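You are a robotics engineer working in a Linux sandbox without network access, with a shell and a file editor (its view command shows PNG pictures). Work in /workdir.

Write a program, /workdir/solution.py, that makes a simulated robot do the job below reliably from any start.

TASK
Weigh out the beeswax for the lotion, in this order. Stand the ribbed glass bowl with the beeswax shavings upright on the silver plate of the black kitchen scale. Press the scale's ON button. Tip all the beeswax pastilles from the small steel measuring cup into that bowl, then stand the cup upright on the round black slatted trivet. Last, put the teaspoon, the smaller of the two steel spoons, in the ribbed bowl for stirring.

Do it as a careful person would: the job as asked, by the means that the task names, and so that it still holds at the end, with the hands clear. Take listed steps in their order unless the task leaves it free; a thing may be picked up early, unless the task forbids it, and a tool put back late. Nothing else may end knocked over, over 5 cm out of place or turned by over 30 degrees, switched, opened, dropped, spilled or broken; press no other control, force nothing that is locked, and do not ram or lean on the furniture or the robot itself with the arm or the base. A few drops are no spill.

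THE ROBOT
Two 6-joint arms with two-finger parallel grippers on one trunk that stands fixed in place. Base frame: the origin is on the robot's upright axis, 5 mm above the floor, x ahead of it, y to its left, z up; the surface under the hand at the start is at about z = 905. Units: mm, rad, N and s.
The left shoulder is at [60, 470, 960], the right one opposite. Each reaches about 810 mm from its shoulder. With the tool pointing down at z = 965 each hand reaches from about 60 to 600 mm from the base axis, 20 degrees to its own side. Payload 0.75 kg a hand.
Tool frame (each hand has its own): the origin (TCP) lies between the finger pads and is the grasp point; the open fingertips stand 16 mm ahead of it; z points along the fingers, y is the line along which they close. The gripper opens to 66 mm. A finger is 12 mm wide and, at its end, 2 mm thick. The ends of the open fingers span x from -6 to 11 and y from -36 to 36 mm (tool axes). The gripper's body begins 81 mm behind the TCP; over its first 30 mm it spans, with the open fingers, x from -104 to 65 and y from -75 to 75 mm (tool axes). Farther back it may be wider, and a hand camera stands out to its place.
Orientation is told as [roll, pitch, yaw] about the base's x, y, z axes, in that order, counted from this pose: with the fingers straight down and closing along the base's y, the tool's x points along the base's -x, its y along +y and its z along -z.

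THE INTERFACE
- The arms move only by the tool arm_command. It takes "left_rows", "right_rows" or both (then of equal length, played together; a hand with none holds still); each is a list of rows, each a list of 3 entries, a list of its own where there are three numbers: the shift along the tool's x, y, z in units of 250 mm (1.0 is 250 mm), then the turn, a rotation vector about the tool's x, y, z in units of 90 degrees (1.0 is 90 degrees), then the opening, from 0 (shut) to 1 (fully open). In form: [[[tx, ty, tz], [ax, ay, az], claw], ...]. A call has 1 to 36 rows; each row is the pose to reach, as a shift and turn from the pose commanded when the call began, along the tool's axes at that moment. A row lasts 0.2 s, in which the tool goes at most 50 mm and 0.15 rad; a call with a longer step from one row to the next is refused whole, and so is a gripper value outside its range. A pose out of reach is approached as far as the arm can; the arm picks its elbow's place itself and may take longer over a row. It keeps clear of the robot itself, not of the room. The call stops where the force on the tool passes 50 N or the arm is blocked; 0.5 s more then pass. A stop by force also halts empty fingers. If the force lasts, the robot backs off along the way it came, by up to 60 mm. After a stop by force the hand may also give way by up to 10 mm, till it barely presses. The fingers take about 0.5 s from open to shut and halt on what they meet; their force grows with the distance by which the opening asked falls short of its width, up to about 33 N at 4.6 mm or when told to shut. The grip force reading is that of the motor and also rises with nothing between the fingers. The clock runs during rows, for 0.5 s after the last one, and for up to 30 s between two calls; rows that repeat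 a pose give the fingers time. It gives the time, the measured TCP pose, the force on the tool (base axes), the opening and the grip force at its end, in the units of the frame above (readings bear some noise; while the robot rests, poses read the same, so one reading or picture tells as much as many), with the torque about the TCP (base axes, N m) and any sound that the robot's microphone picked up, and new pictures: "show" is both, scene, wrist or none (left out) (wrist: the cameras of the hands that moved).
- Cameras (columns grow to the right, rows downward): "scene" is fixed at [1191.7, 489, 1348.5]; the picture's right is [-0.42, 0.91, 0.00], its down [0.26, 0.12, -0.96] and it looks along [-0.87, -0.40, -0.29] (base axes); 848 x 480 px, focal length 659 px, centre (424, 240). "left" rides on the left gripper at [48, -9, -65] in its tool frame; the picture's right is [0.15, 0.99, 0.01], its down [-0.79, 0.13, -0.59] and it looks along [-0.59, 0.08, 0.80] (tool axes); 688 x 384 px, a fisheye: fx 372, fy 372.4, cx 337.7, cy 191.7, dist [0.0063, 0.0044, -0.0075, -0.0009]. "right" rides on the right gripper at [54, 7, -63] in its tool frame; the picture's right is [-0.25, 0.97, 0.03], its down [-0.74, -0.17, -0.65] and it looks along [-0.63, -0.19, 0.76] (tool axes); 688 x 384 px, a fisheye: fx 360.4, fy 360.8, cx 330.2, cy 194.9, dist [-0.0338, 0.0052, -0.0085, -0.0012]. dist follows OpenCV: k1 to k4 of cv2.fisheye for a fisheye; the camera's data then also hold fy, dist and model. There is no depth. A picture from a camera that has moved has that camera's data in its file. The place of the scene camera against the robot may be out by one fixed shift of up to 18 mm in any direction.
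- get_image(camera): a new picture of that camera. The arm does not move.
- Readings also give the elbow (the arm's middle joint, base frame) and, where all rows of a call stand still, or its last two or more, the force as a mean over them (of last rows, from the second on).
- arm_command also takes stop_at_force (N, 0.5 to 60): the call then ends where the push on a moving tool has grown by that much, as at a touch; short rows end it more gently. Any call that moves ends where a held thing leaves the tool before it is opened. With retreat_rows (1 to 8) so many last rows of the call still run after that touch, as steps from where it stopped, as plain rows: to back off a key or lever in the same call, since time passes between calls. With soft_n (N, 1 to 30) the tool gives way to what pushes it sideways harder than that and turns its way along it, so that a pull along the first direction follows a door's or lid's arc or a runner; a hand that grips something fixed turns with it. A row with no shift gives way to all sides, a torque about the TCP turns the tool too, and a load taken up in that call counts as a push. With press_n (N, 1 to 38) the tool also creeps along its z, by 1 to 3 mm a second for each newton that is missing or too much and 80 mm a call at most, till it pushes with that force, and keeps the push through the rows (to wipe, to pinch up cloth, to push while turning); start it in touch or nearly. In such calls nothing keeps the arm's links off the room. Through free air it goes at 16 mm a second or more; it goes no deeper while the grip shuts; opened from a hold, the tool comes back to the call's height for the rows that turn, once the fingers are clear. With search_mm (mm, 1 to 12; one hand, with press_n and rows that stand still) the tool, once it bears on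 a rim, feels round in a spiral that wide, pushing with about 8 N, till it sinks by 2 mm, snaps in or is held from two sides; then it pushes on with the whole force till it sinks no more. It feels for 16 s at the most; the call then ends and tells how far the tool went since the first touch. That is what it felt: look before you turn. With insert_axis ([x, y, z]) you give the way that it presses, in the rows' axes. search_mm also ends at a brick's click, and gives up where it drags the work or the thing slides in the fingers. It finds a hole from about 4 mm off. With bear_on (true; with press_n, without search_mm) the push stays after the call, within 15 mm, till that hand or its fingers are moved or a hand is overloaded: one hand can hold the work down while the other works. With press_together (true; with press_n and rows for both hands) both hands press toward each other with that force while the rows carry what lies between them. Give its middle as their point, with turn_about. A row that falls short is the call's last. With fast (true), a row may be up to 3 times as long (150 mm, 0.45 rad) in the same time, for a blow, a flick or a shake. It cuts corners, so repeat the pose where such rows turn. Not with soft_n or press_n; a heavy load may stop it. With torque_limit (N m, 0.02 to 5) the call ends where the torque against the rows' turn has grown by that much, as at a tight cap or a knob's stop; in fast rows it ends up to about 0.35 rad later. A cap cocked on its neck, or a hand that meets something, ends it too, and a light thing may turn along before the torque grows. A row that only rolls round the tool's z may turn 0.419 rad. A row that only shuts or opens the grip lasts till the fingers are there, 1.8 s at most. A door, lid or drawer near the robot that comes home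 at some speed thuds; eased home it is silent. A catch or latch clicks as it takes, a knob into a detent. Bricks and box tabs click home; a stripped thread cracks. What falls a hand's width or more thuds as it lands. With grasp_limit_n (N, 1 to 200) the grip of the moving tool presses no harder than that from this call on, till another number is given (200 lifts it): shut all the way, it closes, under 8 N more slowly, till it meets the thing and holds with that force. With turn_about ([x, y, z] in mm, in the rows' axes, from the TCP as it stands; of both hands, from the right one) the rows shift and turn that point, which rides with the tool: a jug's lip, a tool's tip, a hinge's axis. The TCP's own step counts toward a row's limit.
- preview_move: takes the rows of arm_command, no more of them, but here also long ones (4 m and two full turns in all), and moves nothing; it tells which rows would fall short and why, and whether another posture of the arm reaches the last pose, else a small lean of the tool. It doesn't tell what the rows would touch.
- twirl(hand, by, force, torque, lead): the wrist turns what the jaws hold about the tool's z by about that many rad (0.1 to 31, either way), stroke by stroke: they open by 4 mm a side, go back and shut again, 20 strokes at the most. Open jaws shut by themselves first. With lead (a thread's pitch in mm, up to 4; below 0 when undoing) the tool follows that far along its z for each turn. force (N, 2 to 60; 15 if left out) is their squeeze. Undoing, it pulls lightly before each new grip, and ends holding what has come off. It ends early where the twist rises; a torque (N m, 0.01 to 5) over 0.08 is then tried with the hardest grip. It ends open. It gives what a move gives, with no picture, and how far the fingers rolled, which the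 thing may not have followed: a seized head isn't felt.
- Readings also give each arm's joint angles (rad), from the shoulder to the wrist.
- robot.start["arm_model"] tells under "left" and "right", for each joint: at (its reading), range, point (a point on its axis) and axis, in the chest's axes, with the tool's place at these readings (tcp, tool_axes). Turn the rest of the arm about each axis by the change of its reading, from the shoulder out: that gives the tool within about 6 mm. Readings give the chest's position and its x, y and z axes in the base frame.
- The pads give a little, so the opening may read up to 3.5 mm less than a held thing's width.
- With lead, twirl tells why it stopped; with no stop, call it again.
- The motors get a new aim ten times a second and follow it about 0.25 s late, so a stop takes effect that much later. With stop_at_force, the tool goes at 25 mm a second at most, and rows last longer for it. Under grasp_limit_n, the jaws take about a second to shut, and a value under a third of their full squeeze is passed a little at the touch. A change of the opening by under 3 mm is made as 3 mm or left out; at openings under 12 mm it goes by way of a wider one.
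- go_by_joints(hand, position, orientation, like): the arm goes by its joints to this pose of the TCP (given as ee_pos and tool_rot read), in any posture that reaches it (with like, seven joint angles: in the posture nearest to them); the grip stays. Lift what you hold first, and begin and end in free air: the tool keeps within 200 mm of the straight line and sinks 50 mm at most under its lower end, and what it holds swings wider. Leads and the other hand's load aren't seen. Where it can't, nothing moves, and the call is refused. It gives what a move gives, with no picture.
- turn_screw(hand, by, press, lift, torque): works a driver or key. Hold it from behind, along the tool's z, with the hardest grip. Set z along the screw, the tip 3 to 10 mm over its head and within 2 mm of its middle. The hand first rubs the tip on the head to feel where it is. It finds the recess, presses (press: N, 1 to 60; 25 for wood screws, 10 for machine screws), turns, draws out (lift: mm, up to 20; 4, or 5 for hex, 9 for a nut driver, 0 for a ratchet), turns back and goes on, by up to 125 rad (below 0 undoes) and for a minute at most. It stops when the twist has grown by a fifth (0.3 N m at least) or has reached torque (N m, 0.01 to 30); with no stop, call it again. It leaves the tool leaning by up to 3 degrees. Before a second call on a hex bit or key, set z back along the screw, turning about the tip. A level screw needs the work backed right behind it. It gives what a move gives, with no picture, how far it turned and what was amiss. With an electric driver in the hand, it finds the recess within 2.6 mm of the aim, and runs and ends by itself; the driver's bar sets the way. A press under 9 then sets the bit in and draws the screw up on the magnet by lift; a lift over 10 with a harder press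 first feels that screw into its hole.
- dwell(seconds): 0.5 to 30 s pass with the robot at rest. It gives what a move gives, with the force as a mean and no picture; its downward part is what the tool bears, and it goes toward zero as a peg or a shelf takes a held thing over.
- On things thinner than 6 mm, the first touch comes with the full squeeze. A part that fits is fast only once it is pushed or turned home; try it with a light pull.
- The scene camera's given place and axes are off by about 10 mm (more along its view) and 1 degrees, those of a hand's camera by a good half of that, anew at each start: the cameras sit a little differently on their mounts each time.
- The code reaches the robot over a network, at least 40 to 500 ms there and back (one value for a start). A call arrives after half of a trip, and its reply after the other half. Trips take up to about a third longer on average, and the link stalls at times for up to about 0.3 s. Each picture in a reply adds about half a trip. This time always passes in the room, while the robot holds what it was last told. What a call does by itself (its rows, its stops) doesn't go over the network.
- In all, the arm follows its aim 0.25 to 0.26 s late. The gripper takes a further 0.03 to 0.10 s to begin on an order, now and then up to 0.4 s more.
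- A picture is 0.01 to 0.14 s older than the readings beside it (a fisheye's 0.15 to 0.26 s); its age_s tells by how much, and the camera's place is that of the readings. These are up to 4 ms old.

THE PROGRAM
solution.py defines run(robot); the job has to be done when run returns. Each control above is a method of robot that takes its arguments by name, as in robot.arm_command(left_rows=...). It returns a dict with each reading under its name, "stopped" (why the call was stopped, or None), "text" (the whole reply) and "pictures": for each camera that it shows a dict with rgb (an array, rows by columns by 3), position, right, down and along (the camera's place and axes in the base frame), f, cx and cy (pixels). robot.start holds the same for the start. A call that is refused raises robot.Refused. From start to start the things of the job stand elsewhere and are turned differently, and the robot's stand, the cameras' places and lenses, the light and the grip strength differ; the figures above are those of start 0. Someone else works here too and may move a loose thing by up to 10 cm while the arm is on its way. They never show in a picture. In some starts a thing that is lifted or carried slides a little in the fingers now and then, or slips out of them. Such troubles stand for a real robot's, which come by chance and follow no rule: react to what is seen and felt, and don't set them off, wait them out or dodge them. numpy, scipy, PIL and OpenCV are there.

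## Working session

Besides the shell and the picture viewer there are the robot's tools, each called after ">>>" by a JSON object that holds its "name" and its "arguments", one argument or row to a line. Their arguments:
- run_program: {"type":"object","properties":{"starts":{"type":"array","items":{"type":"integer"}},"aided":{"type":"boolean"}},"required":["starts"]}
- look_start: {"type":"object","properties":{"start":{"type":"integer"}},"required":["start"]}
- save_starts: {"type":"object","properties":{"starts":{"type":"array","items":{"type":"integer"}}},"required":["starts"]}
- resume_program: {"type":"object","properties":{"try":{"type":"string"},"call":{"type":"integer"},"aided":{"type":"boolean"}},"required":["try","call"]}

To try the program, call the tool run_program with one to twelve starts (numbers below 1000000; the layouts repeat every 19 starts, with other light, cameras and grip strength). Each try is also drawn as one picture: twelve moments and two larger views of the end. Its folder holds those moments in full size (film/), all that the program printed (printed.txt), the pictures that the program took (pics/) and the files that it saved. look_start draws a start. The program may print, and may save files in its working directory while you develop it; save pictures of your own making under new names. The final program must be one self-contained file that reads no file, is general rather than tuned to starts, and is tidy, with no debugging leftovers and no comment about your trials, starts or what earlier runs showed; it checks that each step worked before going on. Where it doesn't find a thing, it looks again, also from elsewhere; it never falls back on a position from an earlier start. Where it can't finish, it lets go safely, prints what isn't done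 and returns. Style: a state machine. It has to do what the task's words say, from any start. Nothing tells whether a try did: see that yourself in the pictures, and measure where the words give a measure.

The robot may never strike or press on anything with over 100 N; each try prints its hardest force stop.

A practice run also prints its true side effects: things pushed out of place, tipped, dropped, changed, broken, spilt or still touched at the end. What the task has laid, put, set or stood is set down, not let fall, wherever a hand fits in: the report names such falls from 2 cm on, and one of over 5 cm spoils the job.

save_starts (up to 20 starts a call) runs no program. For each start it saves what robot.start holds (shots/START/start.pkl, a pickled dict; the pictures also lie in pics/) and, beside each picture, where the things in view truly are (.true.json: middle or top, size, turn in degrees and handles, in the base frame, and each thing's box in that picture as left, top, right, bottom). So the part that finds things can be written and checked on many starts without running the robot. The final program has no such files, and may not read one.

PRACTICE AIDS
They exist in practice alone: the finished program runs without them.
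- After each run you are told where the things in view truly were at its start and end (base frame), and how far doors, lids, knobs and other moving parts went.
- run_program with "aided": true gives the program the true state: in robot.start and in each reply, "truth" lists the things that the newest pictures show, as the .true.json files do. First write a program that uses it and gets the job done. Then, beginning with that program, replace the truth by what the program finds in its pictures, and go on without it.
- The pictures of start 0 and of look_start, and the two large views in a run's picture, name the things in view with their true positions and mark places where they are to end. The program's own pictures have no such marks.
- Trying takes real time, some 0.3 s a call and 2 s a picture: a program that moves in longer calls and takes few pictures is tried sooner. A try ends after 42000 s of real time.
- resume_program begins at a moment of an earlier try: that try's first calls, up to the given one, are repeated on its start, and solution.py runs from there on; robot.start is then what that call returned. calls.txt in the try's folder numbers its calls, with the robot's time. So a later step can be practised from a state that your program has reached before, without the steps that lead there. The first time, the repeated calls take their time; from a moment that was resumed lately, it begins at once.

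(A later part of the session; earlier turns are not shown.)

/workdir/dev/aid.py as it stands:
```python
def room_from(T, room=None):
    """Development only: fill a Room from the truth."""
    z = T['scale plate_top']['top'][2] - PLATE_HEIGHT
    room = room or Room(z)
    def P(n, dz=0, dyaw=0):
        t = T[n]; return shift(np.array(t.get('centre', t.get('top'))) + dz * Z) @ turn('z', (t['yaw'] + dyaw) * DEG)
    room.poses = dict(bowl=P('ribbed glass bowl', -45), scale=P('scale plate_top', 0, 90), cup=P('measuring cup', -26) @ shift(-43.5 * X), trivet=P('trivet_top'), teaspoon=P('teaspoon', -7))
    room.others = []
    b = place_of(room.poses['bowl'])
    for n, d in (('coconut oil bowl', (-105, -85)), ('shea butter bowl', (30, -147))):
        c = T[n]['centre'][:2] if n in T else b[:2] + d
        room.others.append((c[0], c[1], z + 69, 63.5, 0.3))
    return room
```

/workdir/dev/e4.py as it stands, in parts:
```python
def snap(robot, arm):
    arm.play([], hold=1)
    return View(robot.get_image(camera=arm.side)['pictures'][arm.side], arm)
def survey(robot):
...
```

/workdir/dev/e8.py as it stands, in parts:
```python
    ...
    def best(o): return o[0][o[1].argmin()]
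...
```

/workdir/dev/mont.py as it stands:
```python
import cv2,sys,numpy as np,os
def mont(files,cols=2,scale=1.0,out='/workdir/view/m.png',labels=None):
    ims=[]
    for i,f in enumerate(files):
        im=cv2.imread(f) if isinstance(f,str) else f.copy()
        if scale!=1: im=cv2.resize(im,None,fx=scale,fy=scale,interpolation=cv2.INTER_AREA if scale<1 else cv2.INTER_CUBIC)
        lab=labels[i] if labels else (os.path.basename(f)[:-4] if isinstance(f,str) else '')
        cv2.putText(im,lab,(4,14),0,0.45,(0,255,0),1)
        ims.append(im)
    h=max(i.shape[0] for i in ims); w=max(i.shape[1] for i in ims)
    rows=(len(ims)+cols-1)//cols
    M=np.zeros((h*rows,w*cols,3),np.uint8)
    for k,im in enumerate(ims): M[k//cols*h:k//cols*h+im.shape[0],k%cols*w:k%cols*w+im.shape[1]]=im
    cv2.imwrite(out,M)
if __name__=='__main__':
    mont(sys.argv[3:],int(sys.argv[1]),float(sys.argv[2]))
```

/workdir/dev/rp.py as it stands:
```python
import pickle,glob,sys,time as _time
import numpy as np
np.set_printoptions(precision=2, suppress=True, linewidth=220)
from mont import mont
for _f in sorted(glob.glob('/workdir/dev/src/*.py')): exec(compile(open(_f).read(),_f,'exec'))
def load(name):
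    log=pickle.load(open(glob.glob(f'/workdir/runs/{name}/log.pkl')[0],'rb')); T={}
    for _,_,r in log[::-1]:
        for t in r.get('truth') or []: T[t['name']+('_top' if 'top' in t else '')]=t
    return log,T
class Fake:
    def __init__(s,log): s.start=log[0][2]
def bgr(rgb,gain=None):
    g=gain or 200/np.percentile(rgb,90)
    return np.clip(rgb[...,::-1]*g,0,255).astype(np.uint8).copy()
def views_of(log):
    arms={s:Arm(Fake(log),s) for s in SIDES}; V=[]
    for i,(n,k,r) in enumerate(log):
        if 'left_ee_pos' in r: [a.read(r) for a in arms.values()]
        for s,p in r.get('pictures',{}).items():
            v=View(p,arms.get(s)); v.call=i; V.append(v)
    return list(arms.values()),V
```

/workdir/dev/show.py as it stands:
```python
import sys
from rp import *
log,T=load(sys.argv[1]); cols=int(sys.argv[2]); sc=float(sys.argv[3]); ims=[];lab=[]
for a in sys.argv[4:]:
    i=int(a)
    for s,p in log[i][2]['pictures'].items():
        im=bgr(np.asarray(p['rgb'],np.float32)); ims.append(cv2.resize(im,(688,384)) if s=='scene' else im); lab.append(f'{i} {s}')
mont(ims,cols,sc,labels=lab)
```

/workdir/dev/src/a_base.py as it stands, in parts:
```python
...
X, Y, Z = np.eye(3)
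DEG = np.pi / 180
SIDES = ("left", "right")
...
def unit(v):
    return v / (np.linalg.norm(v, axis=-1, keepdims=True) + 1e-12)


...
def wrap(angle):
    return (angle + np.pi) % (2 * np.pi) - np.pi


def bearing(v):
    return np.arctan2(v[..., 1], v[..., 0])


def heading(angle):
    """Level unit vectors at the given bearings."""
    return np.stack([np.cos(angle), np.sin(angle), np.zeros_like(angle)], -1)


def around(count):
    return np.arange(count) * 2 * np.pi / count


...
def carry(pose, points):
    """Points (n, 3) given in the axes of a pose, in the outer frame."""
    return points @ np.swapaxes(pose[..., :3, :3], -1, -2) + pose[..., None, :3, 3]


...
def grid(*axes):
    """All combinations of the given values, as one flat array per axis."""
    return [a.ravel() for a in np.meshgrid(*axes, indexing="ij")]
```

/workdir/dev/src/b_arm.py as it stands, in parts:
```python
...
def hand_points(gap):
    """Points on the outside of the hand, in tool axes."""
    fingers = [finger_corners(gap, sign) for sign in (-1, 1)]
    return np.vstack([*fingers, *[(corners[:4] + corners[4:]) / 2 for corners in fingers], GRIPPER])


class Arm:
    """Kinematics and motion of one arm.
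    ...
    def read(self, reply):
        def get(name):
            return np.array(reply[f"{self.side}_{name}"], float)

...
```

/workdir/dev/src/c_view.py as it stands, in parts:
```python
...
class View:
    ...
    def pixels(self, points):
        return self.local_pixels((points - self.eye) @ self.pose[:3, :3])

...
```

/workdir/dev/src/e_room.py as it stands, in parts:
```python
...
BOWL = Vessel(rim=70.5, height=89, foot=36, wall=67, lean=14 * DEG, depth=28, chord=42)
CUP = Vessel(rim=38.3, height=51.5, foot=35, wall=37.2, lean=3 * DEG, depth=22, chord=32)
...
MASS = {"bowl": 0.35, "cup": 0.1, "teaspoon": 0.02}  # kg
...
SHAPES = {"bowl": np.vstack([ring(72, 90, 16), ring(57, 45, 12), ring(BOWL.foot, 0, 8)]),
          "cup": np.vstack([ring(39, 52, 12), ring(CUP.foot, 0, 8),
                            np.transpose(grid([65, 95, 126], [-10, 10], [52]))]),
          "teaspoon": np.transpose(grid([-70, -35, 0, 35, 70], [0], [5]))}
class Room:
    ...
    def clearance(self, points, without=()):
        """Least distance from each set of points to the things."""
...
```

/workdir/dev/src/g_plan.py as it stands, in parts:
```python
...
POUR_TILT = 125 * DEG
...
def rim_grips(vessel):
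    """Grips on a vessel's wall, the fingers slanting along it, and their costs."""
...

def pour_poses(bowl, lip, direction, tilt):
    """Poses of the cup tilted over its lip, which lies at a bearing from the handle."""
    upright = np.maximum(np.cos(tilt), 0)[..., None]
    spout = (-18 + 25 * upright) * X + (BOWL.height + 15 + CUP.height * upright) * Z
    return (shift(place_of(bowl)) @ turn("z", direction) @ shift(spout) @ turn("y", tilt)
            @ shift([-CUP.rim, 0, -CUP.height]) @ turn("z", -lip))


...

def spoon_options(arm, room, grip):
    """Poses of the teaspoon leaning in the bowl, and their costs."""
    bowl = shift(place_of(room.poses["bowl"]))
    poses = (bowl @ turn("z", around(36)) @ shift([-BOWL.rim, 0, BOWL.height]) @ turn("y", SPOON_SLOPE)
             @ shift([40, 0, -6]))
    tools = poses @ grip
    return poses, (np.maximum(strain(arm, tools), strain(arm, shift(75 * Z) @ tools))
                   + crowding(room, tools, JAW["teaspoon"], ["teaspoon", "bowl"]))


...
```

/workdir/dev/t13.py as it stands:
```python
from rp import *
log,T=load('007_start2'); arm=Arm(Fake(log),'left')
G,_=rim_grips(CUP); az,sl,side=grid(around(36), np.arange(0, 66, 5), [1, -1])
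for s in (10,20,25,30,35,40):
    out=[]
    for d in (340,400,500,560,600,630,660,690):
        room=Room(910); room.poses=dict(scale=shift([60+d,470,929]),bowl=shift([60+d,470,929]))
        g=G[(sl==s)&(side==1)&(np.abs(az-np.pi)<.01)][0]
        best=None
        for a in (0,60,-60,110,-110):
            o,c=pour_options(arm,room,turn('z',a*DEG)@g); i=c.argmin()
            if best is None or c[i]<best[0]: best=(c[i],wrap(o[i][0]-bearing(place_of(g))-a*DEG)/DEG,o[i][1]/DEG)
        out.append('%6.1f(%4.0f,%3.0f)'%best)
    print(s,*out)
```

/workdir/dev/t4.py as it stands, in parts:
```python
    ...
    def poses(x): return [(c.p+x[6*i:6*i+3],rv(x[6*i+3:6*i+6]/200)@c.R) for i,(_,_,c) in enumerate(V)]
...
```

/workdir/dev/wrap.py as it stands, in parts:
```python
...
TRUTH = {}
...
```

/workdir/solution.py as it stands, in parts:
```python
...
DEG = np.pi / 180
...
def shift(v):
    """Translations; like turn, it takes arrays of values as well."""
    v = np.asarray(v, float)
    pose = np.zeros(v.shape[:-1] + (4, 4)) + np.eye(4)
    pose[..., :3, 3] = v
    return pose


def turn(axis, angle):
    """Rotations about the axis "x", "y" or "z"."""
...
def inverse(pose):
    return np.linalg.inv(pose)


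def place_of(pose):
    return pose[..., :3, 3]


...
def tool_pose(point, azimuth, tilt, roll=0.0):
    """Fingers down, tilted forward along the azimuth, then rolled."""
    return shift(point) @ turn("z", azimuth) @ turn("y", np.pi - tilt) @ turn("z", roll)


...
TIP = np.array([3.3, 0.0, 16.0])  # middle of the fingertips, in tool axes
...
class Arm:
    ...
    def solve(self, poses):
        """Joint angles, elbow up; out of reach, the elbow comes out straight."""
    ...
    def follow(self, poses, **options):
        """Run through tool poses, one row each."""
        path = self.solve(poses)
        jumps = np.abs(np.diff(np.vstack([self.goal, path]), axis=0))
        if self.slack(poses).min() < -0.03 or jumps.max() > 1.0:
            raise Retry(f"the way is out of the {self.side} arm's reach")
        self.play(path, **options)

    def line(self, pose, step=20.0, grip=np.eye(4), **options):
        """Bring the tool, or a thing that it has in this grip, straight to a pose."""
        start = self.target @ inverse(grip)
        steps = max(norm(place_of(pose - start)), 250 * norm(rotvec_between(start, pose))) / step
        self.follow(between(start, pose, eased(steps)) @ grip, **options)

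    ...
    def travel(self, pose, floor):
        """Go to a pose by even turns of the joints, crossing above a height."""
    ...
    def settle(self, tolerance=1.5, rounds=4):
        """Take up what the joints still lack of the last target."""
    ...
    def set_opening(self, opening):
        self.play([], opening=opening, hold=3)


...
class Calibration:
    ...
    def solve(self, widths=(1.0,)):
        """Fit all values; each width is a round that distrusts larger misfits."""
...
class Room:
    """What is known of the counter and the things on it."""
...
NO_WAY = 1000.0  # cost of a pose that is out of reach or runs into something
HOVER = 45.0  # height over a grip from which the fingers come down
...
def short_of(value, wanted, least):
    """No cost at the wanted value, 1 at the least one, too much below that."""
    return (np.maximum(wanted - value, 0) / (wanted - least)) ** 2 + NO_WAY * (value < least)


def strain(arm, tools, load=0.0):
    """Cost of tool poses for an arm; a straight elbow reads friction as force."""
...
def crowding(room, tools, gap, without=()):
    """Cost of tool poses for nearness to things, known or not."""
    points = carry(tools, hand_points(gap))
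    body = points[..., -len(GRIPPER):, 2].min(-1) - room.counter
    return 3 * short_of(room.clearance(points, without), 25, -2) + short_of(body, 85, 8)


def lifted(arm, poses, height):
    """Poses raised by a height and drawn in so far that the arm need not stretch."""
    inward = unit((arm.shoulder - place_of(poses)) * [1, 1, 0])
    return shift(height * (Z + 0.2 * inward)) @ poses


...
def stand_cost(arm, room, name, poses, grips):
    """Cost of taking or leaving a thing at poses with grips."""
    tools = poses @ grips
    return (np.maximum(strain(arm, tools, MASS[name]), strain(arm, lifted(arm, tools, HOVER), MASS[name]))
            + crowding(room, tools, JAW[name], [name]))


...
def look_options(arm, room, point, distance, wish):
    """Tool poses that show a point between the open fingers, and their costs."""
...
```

View /workdir/view/m.png

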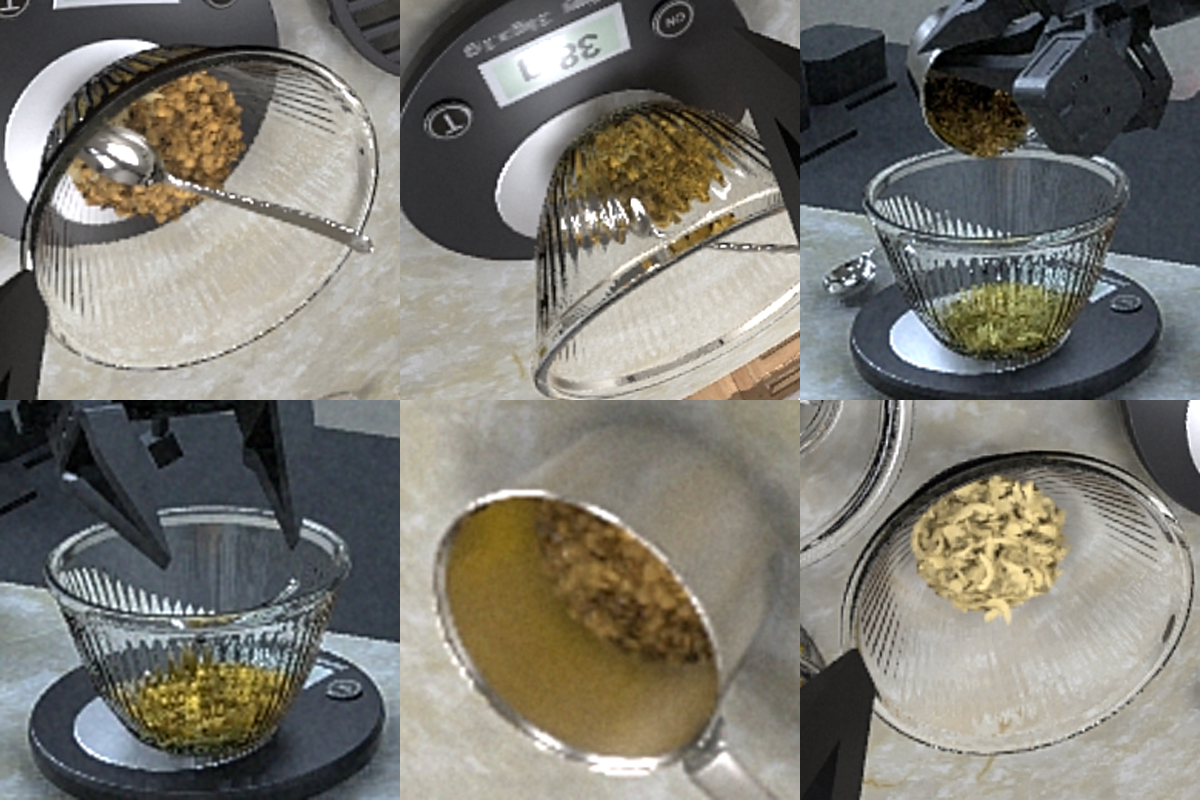

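```bash
cd /workdir/dev && cat > e10.py <<'EOF'
def run(robot):
    arms, cal, views = survey(robot)
    room = Room(cal.counter); room_from(TRUTH, room); floor = cal.counter + 180
    arm = arms[0]; arms[1].travel(tool_pose(arms[1].shoulder + [240, 0, 230], 0, 0), floor)
    def state():
        snap(robot, arm); t = TRUTH['measuring cup']; return '[%d gap %.1f tilt %d yaw %d z %d]' % (len(robot.log) - 1, arm.gap, t['tilt'], t['yaw'], t['centre'][2] - 26 - (arm.pose @ inverse(g))[2, 3])
    for slant, sway, along, depth in ((0, 0, 65, 12), (25, 0, 65, 12), (40, 0, 65, 12), (-30, 0, 75, 12), (40, 0, 90, 16), (55, 0, 70, 12), (30, 10, 70, 14), (30, 0, 60, 20)):
        room_from(TRUTH, room); cup = room.poses['cup']; best = None
        for side in (0, 1):
            g = shift([along, 0, 50]) @ turn('x', sway * DEG) @ turn('y', slant * DEG) @ turn('z', side * np.pi) @ turn('y', np.pi) @ shift(-TIP + depth / np.cos(slant * DEG) * Z)
            if g[2, 0] > .1: continue
            for d in (90, 120, 150, -90, -120, -150):
                L = d * DEG; P = shift(140 * Z) @ cup @ turn('z', L) @ turn('y', np.linspace(0, 125, 21) * DEG) @ shift(-30 * Z) @ turn('z', -L) @ g
                k = stand_cost(arm, room, 'cup', cup, g) + strain(arm, P, .1).max() + crowding(room, P, 16, ['cup']).max() + short_of(-np.abs(np.diff(arm.solve(P), axis=0)).max(), -.12, -.3)
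                if best is None or k < best[0]: best = (k, g, P, d)
        k, g, P, d = best; t = cup @ g
        if k > NO_WAY: print(slant, depth, 'no way'); continue
        arm.travel(lifted(arm, t, HOVER), floor); arm.set_opening(42); arm.settle(); arm.line(t, step=8); arm.settle(); out = [state()]
        arm.set_opening(0); arm.load = .1; arm.line(P[0], step=12); out.append(state())
        for rep in range(2):
            arm.follow(P, hold=15); arm.follow(P[::-1], hold=15); out.append(state())
        arm.line(shift(15 * Z) @ t); arm.settle(); arm.line(t, step=5); arm.load = 0; arm.set_opening(42); out.append(state())
        arm.line(lifted(arm, t, HOVER), step=10); arm.opening = 66
        o = look_options(arm, room, place_of(cup), 260, -Z); arm.travel(o[0][o[1].argmin()], floor); state()
        print(slant, sway, along, depth, d, *out)
EOF
cd .. && cat dev/src/*.py dev/aid.py dev/e4.py dev/e10.py dev/wrap.py > solution.py
```

```text
(no output)
```

>>> {"name": "resume_program", "arguments": {
  "try": "010_start0",
  "call": 251,
  "aided": true
}}

```text
start 0: the program ran to its end; ended at 780 s after 207 calls; force stops 0; side effects: none; picture: runs/013_start0/film.png
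truly, at the start (base frame, mm): ribbed glass bowl middle [513.0, -118.0, 950.0], turned -86.0 degrees; scale plate top [456.0, 38.0, 924.0], turned -101.0 degrees; scale power button middle [393.0, 98.0, 924.0], slid to -0.0 (shut 0.0, open 2.0); measuring cup middle [672.0, 136.0, 931.0], turned 80.0 degrees; trivet top [379.0, 246.0, 923.0], turned 101.0 degrees; teaspoon middle [367.0, -95.0, 912.0], turned 10.0 degrees; pot holder middle [382.0, 483.0, 911.0], turned -111.0 degrees; spoon middle [423.0, -598.0, 914.0], turned 110.0 degrees; tea tree bottle cap middle [463.0, -327.0, 965.0], turned -95.0 degrees; lavender bottle cap middle [462.0, -286.0, 965.0], turned -67.0 degrees; tea tree oil bottle middle [463.0, -327.0, 936.0], turned -95.0 degrees; trivet middle [379.0, 246.0, 914.0], turned 101.0 degrees; lavender oil bottle middle [462.0, -286.0, 936.0], turned -67.0 degrees; hot plate dial middle [577.0, 376.0, 972.0], turned to 0.0 degrees (shut 0.0, open 165.0); timer dial middle [540.0, -640.0, 952.0], turned to 0.0 degrees (shut 0.0, open 355.0); coconut oil bowl middle [412.0, -209.0, 939.0], turned -86.0 degrees
truly, at the end (base frame, mm): ribbed glass bowl middle [455.0, 51.0, 969.0], turned -60.0 degrees; scale plate top [457.0, 37.0, 924.0], turned -101.0 degrees; scale power button middle [393.0, 98.0, 924.0], slid to -0.0 (shut 0.0, open 2.0); measuring cup middle [505.0, 322.0, 935.0], turned -57.0 degrees; trivet top [379.0, 246.0, 923.0], turned 101.0 degrees; teaspoon middle [462.0, 68.0, 979.0], turned -112.0 degrees; trivet middle [379.0, 246.0, 914.0], turned 101.0 degrees; pot holder middle [382.0, 483.0, 911.0], turned -111.0 degrees; kitchen scale middle [435.0, 42.0, 914.0], turned -101.0 degrees; tea tree bottle cap middle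 [463.0, -327.0, 965.0], turned -95.0 degrees; spoon middle [423.0, -598.0, 914.0], turned 110.0 degrees; scale tare button middle [375.0, 6.0, 924.0], slid to -0.0 (shut 0.0, open 2.0); lavender bottle cap middle [462.0, -286.0, 965.0], turned -67.0 degrees; tea tree oil bottle middle [463.0, -327.0, 936.0], turned -95.0 degrees; electric hot plate middle [667.0, 433.0, 941.0], turned -86.0 degrees; shallow saucepan middle [657.0, 490.0, 1022.0], turned 134.0 degrees
truly, parts that move: scale power button slides from 0 (shut) to 2 (open) mm: -0 at the start, -0 to -0 on the way, -0 at the end; hot plate dial turns from 0 (shut) to 165 (open) degrees: 0 at the start, 0 to 0 on the way, 0 at the end; timer dial turns from 0 (shut) to 355 (open) degrees: 0 at the start, 0 to 0 on the way, 0 at the end; scale tare button slides from 0 (shut) to 2 (open) mm: -0 at the start, -0 to -0 on the way, -0 at the end
<run_path>.Retry: the left arm was stopped: stopped in row 10 (left hand): the held thing left the tool; the commanded pose is now the measured one
cpu 10
```

```bash
cd /workdir && tail -n +6 runs/013*/log.txt | cut -c1-420
```

```text
0 12 no way
25 0 65 12 120 [42 gap 42.0 tilt 0 yaw 105 z 0] [46 gap 15.4 tilt 11 yaw 105 z -4] [50 gap 15.4 tilt 11 yaw 104 z -4] [54 gap 15.6 tilt 11 yaw 104 z -4] [59 gap 41.6 tilt 0 yaw 105 z 1]
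40 0 65 12 120 [72 gap 41.6 tilt 0 yaw 105 z 0] [76 gap 15.0 tilt 0 yaw 104 z 0] [80 gap 15.0 tilt 0 yaw 104 z 0] [84 gap 15.0 tilt 0 yaw 103 z 0] [92 gap 41.8 tilt 0 yaw 103 z 1]
-30 12 no way
40 0 90 16 120 [105 gap 41.8 tilt 0 yaw 103 z 0] [109 gap 15.0 tilt 0 yaw 102 z -1] [113 gap 15.0 tilt 0 yaw 102 z -2] [117 gap 15.2 tilt 1 yaw 102 z -2] [124 gap 42.0 tilt 0 yaw 103 z 1]
55 0 70 12 150 [136 gap 42.0 tilt 0 yaw 103 z 0] [140 gap 14.5 tilt 1 yaw 102 z 0] [145 gap 14.5 tilt 0 yaw 103 z 0] [150 gap 14.5 tilt 0 yaw 103 z 0] [157 gap 41.6 tilt 0 yaw 103 z 2]
30 10 70 14 120 [170 gap 41.6 tilt 0 yaw 103 z 0] [174 gap 14.3 tilt 0 yaw 101 z 0] [178 gap 14.3 tilt 0 yaw 102 z 0] [182 gap 14.3 tilt 0 yaw 102 z 0] [189 gap 42.5 tilt 0 yaw 102 z 1]
   STOPPED call 204 stopped in row 10 (left hand): the held thing left the tool; the commanded pose is now the measured one
Traceback (most recent call last):
  File "solution.py", line 900, in run
    try: _run(rec)
         ~~~~^^^^^
  File "solution.py", line 864, in run
    arm.set_opening(0); arm.load = .1; arm.line(P[0], step=12); out.append(state())
                                       ~~~~~~~~^^^^^^^^^^^^^^^
  File "solution.py", line 319, in line
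    self.follow(between(start, pose, eased(steps)) @ grip, **options)
    ~~~~~~~~~~~^^^^^^^^^^^^^^^^^^^^^^^^^^^^^^^^^^^^^^^^^^^^^^^^^^^^^^
  File "solution.py", line 313, in follow
    self.play(path, **options)
    ~~~~~~~~~^^^^^^^^^^^^^^^^^
  File "solution.py", line 305, in play
    self.take(reply)
    ~~~~~~~~~^^^^^^^
  File "solution.py", line 280, in take
    raise Retry(f"the {self.side} arm was stopped: {reply['stopped']}")
<run_path>.Retry: the left arm was stopped: stopped in row 10 (left hand): the held thing left the tool; the commanded pose is now the measured one
cpu 10
```

```bash
cd /workdir/dev && python3 - <<'EOF'
from rp import *
log,T=load('013_start0')
for i in range(200,205):
    r=log[i][2]; print(i,log[i][0],r.get('left_finger_gap'),r.get('left_grip_force'),r.get('left_ee_pos'),r.get('left_contact_force'))
print(log[204][2]['text'][-300:])
EOF
python3 show.py 013_start0 3 0.7 42 46 76 109 140 202; ls ../runs/013_start0/film
```

```text
200 arm_command 42.0 0.1 [370.9, 301.7, 959.4] [-1.1, -1.2, -9.7]
201 arm_command 42.0 0.2 [371.0, 301.7, 959.6] [-0.8, -1.1, -9.1]
202 get_image None None None None
203 arm_command 12.3 33.3 [371.1, 301.7, 959.6] [4.9, -0.8, 0.4]
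204 arm_command 0.0 25.4 [374.4, 303.5, 1050.7] [0.9, -0.5, 1.6]
ight_elbow: [27.0, -470.1, 1264.0]
left joints allow a turn about the tool's z of: [1.745, -4.189]
chest position: [0.2, 0.1, 960.1]
chest axes: [[1.0, 0.0, 0.0], [0.0, 1.0, 0.0], [0.0, 0.0, 1.0]]
stopped in row 10 (left hand): the held thing left the tool; the commanded pose is now the measured one
00_339s.png
01_346s.png
02_385s.png
03_407s.png
04_455s.png
05_480s.png
06_539s.png
07_569s.png
08_633s.png
09_668s.png
10_742s.png
11_780s.png
```

View /workdir/view/m.png

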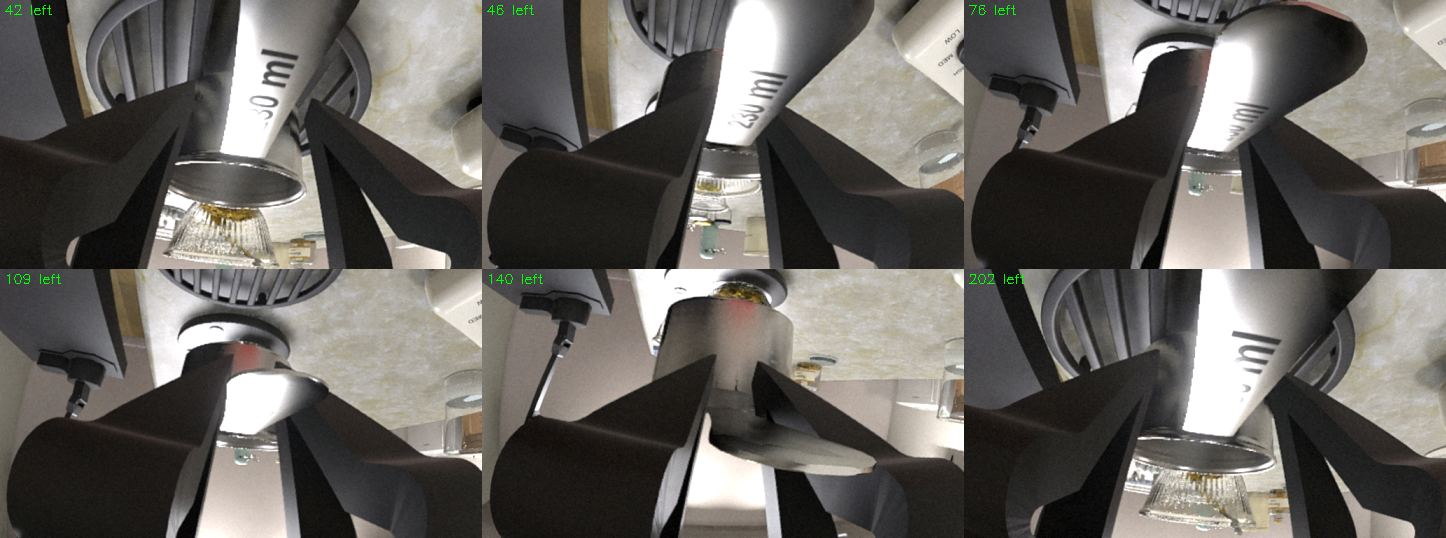

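View /workdir/runs/013_start0/film/11_780s.png

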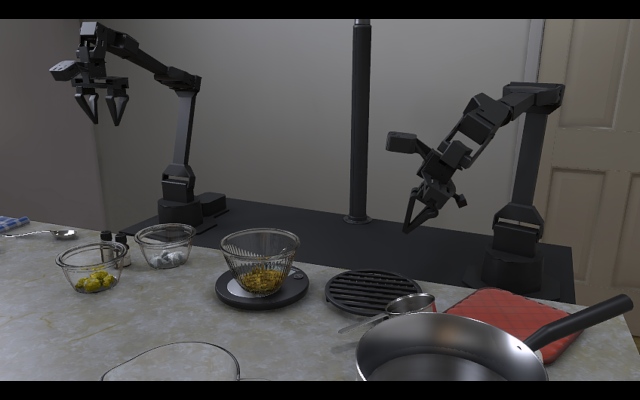

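```bash
cd /workdir/dev && python3 - <<'EOF'
p='src/g_plan.py'; s=open(p).read()
a=s.index('def pour_poses'); b=s.index('def spoon_options')
s=s[:a]+'''def pour_poses(arm, bowl, way, tilt):
    """Poses of the cup as it tilts over the bowl.

    A way is the lip's bearing from the handle, the bearing toward which the
    cup tips, and the lip's height over the rim.
    """
    lip, direction, height = np.moveaxis(way, -1, 0)
    upright = np.maximum(np.cos(tilt), 0)[..., None]
    inward = unit((arm.shoulder - place_of(bowl)) * [1, 1, 0])
    over = place_of(bowl) + 60 * upright ** 2 * inward + (BOWL.height + CUP.height * upright) * Z
    return (shift(over + height[..., None] * Z) @ turn("z", direction) @ shift(-16 * X) @ turn("y", tilt)
            @ shift([-CUP.rim, 0, -CUP.height]) @ turn("z", -lip))


def pour_options(arm, room, grip):
    """Ways to pour with a grip, and their costs."""
    from_fingers, direction, height = grid(np.arange(80, 281, 20) * DEG, around(24), [16, 26, 36])
    lip = wrap(bearing(place_of(grip)) + from_fingers)
    ways = np.stack([lip, direction, height], 1)
    cups = pour_poses(arm, room.poses["bowl"], ways[:, None], np.linspace(0, POUR_TILT, 8))
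    swing = np.abs(np.diff(arm.solve(cups @ grip), axis=1)).max((1, 2))
    costs = (strain(arm, cups @ grip, MASS["cup"]).max(1) + short_of(np.abs(lip), 90 * DEG, 55 * DEG)
             + short_of(-swing, -0.3, -0.8) + ((height - 16) / 14) ** 2)
    good = costs < NO_WAY
    free = room.clearance(carry(cups[good], SHAPES["cup"]), ["cup"]).min(1)
    costs[good] += crowding(room, cups[good] @ grip, 6, ["cup"]).max(1) + short_of(free, 15, 8)
    return ways, costs


'''+s[b:]
open(p,'w').write(s)
p='t13.py'; s=open(p).read()
s=s.replace("o[i][1]/DEG)","o[i][1]/DEG,o[i][2])").replace("%3.0f)'","%3.0f,%d)'")
open(p,'w').write(s)
EOF
python3 t13.py
```

```text
10 1001.3( 120,255,16) 1001.3(  80,270,16) 1001.2(-180,120,16) 1001.1(-140,105,16) 1001.9(-120, 90,16) 3011.5(-140,105,16) 3011.6(-120,105,16) 3011.6(-120,120,16)
20    3.1( 120,105,16)    3.2( 120, 90,16)    3.5( 100,255,16)    4.2(  80,270,16) 1001.1(-160, 90,16) 3003.1(-140, 90,16) 3011.5(-140,105,16) 3011.6(-120,120,16)
25    2.4( 100,105,26)    2.4( 100,105,26)    2.7( 120, 90,16)    3.8(  80,270,16) 1001.2(-160, 90,16) 1001.5(-160, 90,16) 3008.0(-140,105,16) 3011.5(-140,105,16)
30    1.6( 100, 90,16)    1.5( 100, 90,16)    1.6(  80,270,16)    3.0(  80,270,16) 1001.4(-160, 75,16) 1001.4(-160, 90,16) 1002.3(-140,105,16) 3011.5(-140,105,16)
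35    0.9(  80,270,16)    0.8(  80,270,16)    0.8(  80,270,16)    2.6(  80,270,16) 1001.1(-180, 90,16) 1001.1(-180, 90,16) 1001.5(-180, 90,16) 3005.3(-140,105,16)
40    0.6(  80, 90,16)    0.6(  80, 90,16)    0.6(  80,270,16)    2.6( 140, 90,16)    3.8( 140, 90,16) 1001.3(-180, 90,16) 1001.2(-180, 90,16) 1002.6(-160,105,16)
```

```bash
cd /workdir/dev && cat > t14.py <<'EOF'
from rp import *
log,T=load('007_start2'); arm=Arm(Fake(log),'left')
G,_=rim_grips(CUP); az,sl,side=grid(around(36), np.arange(0, 66, 5), [1, -1])
d=620
room=Room(910); room.poses=dict(scale=shift([60+d,470,929]),bowl=shift([60+d,470,929]))
for s in (35,):
  g=G[(sl==s)&(side==1)&(np.abs(az-np.pi/2)<.01)][0]
  for ff,di,h in ((180,90,16),(180,90,36),(160,90,36),(140,90,16),(140,90,36),(140,105,16),(120,105,16)):
    way=np.array([wrap(bearing(place_of(g))+ff*DEG),di*DEG,h])
    cups=pour_poses(arm,room.poses['bowl'],way,np.linspace(0,POUR_TILT,8)); t=cups@g
    P=carry(t,hand_points(6)); c=room.clearance(P[:,:,None])
    print(ff,di,h,'bend',arm.solve(t)[:,2]-arm.crank,'clr',c.min(1).round()[3:],hand_points(6)[c[-1].argmin()],'low',(P[...,2].min()-910).round())
EOF
python3 t14.py; python3 - <<'EOF'
import sys; sys.path.insert(0,'/workdir/dev')
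from rp import *
log,T=load('010_start0'); arms,V=views_of(log); ims=[]
for call in (141,151,161,171):
    v=[v for v in V if v.call==call][0]; a=arms[0]; a.read(log[call-2][2]); a.offset=np.array([0,-.59,-.27,-4.14,.85,-1.1])*DEG
    px=v.pixels(carry(a.pose,hand_points(a.gap))); c=px.mean(0).astype(int); r=110
    im=cv2.resize(bgr(v.rgb,3)[c[1]-r:c[1]+r,c[0]-r:c[0]+r],None,fx=3,fy=3,interpolation=cv2.INTER_CUBIC)
    for p in (px-c+r+.5)*3: cv2.circle(im,tuple(p.astype(int)),2,(0,0,255),-1)
    ims.append(im)
mont(ims,2,1)
EOF
```

```text
180 90 16 bend [0.99 0.95 0.9  0.87 0.86 0.91 0.97 1.02] clr [ 67.  39.   9.  -7. -11.] [-30.  75. -81.] low 42.0
180 90 36 bend [0.91 0.87 0.82 0.79 0.8  0.87 0.94 1.01] clr [ 87.  59.  28.  13. -10.] [-30.  75. -81.] low 62.0
160 90 36 bend [0.74 0.66 0.57 0.51 0.51 0.63 0.72 0.81] clr [104.  81.  45.  19.  -5.] [-30.  75. -81.] low 88.0
140 90 16 bend [0.52 0.39 0.13 0.   0.   0.06 0.33 0.46] clr [79. 74. 34.  8.  1.] [-30.  75. -81.] low 67.0
140 90 36 bend [0.37 0.09 0.   0.   0.   0.   0.18 0.41] clr [99. 94. 54. 28.  3.] [-30.  75. -81.] low 87.0
140 105 16 bend [0.   0.   0.   0.   0.43 0.69 0.85 0.95] clr [79. 74. 34.  8.  1.] [-30.  75. -81.] low 67.0
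120 105 16 bend [0.   0.   0.   0.   0.   0.   0.42 0.61] clr [70. 68. 39. 20.  7.] [-30.  75. -81.] low 61.0
```

View /workdir/view/m.png

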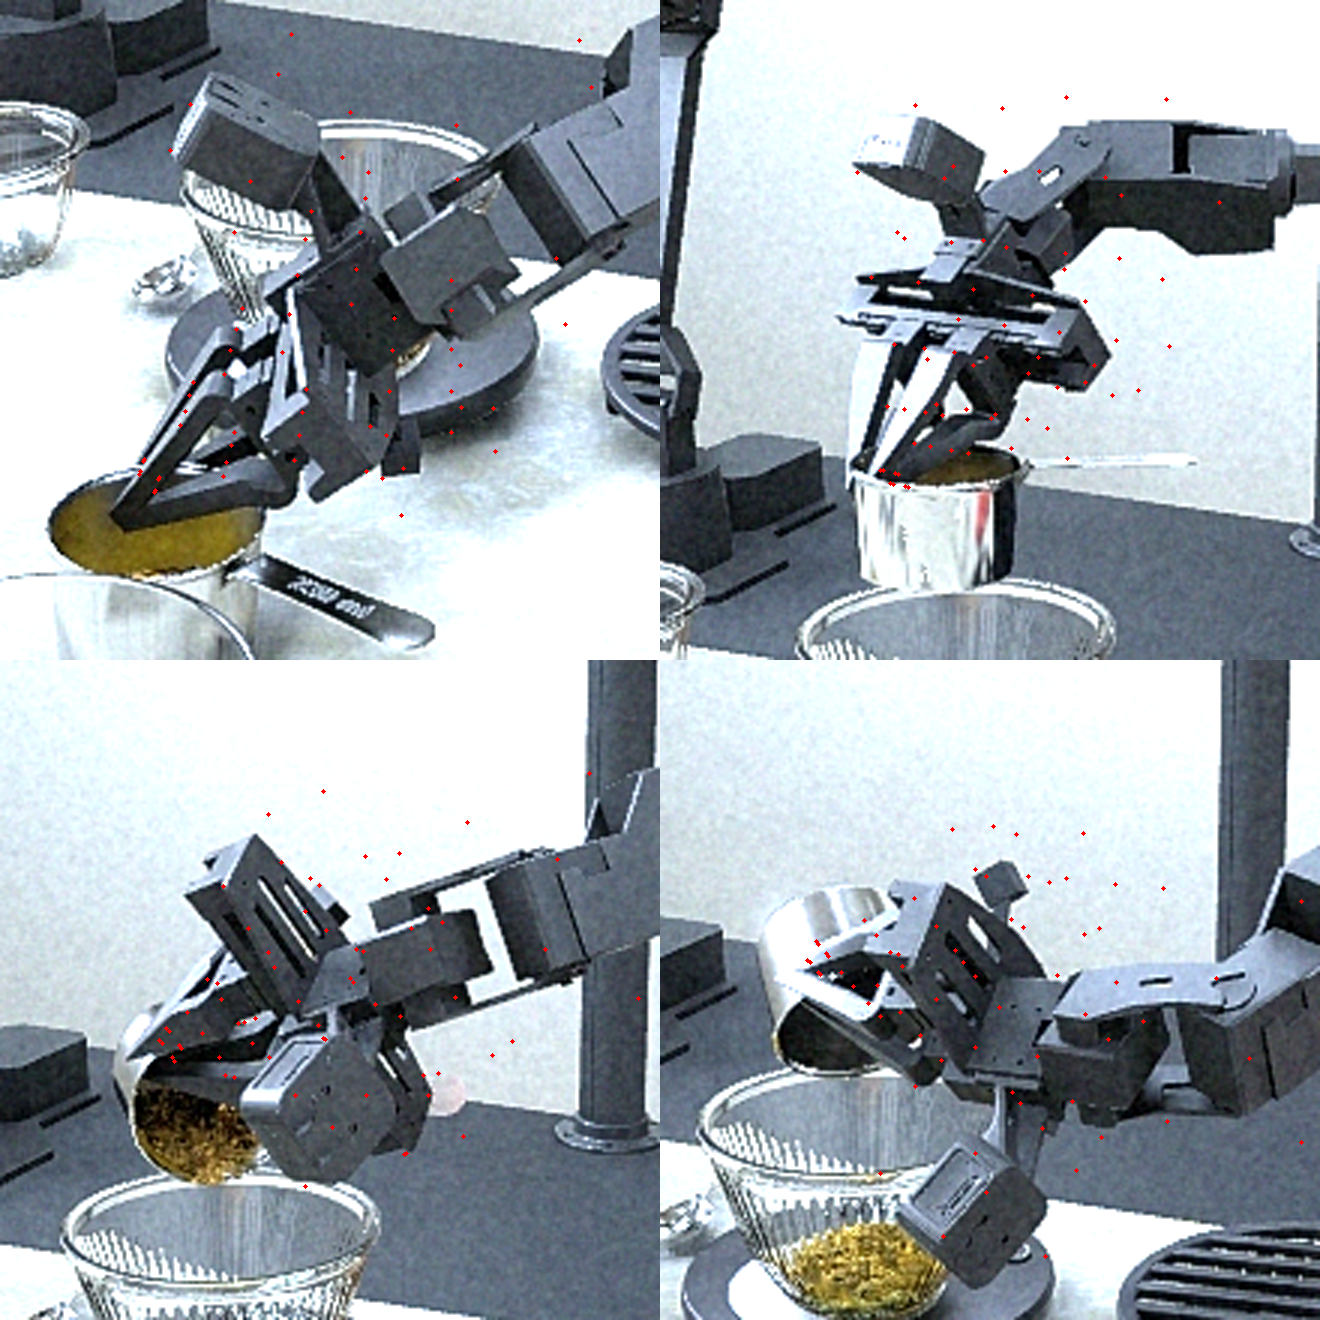

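```bash
cd /workdir/dev && python3 - <<'EOF'
p='src/g_plan.py'; s=open(p).read()
a=s.index('def pour_poses'); b=s.index('def spoon_options')
s=s[:a]+'''def pour_poses(arm, bowl, grip, way, tilt):
    """Poses of the cup as it tilts over the bowl.

    A way is the lip's bearing from the handle, the bearing toward which the cup
    tips, and how far the lip moves up and toward the hand to give the hand room.
    """
    lip, direction, leeway = np.moveaxis(way, -1, 0)
    fingers = (turn("z", direction) @ turn("y", POUR_TILT) @ turn("z", -lip) @ grip)[..., :3, 2]
    inward = unit((arm.shoulder - place_of(bowl)) * LEVEL)
    upright = np.maximum(np.cos(tilt), 0)[..., None]
    spout = (place_of(bowl) + (BOWL.height + 16 + CUP.height * upright) * Z + 60 * upright ** 2 * inward
             - 16 * heading(direction) + leeway[..., None] * (0.5 * Z - unit(fingers * LEVEL)))
    return (shift(spout) @ turn("z", direction) @ turn("y", tilt)
            @ shift([-CUP.rim, 0, -CUP.height]) @ turn("z", -lip))


def pour_options(arm, room, grip):
    """Ways to pour with a grip, and their costs."""
    from_fingers, direction, leeway = grid(np.arange(80, 281, 20) * DEG, around(24), [0, 13, 26])
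    lip = wrap(bearing(place_of(grip)) + from_fingers)
    ways = np.stack([lip, direction, leeway], 1)
    cups = pour_poses(arm, room.poses["bowl"], grip, ways[:, None], np.linspace(0, POUR_TILT, 8))
    swing = np.abs(np.diff(arm.solve(cups @ grip), axis=1)).max((1, 2))
    costs = (strain(arm, cups @ grip, MASS["cup"]).max(1) + short_of(np.abs(lip), 90 * DEG, 55 * DEG)
             + short_of(-swing, -0.3, -0.8) + (leeway / 20) ** 2)
    good = costs < NO_WAY
    free = room.clearance(carry(cups[good], SHAPES["cup"]), ["cup"]).min(1)
    costs[good] += crowding(room, cups[good] @ grip, 6, ["cup"]).max(1) + short_of(free, 15, 8)
    return ways, costs


'''+s[b:]
s=s.replace("* [1, 1, 0])","* LEVEL)")
open(p,'w').write(s)
p='src/a_base.py'; s=open(p).read()
s=s.replace("DEG = np.pi","LEVEL = X + Y  # a factor that drops the height\nDEG = np.pi",1)
open(p,'w').write(s)
EOF
python3 t13.py
```

```text
10    2.9( 120,120,26)    3.0( 100,120,26)    3.2( 160,105,26)    4.8(-180,105,26) 1001.9(-120, 90,0) 3011.5(-140,105,0) 3011.6(-120,105,0) 3011.6(-120,120,0)
20    1.7( 120,105,13)    1.8( 120,105,13)    2.0( 100,255,13)    3.1(  80,270,13)    4.6(-180, 90,26) 1002.1(-140,105,13) 3011.5(-140,105,0) 3011.6(-120,120,0)
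25    1.2( 100,105,13)    1.2( 100,105,13)    1.4(  80,255,13)    2.7( 160, 90,26)    3.5(-180, 90,26) 1001.5(-160, 90,0) 3005.3(-140,105,26) 3011.5(-140,105,0)
30    0.9( 100,105,13)    0.9( 100,105,13)    1.0(  80,270,13)    2.2( 140, 90,13)    3.0( 160, 90,26)    3.7(-180, 90,26) 1002.3(-160,105,13) 3008.5(-140,105,26)
35    0.7( 100, 90,13)    0.7( 100, 90,13)    0.7(  80,270,13)    1.4( 140, 90,13)    2.6( 160, 90,26)    3.6( 160, 90,26) 1001.5(-180, 90,0) 1003.9(-160,105,26)
40    0.6( 100, 90,13)    0.6(  80, 90,0)    0.6(  80,270,0)    1.3( 140, 90,13)    2.4( 140, 90,13)    2.6( 160, 90,26)    4.7( 160, 90,26) 1002.6(-160,105,0)
```

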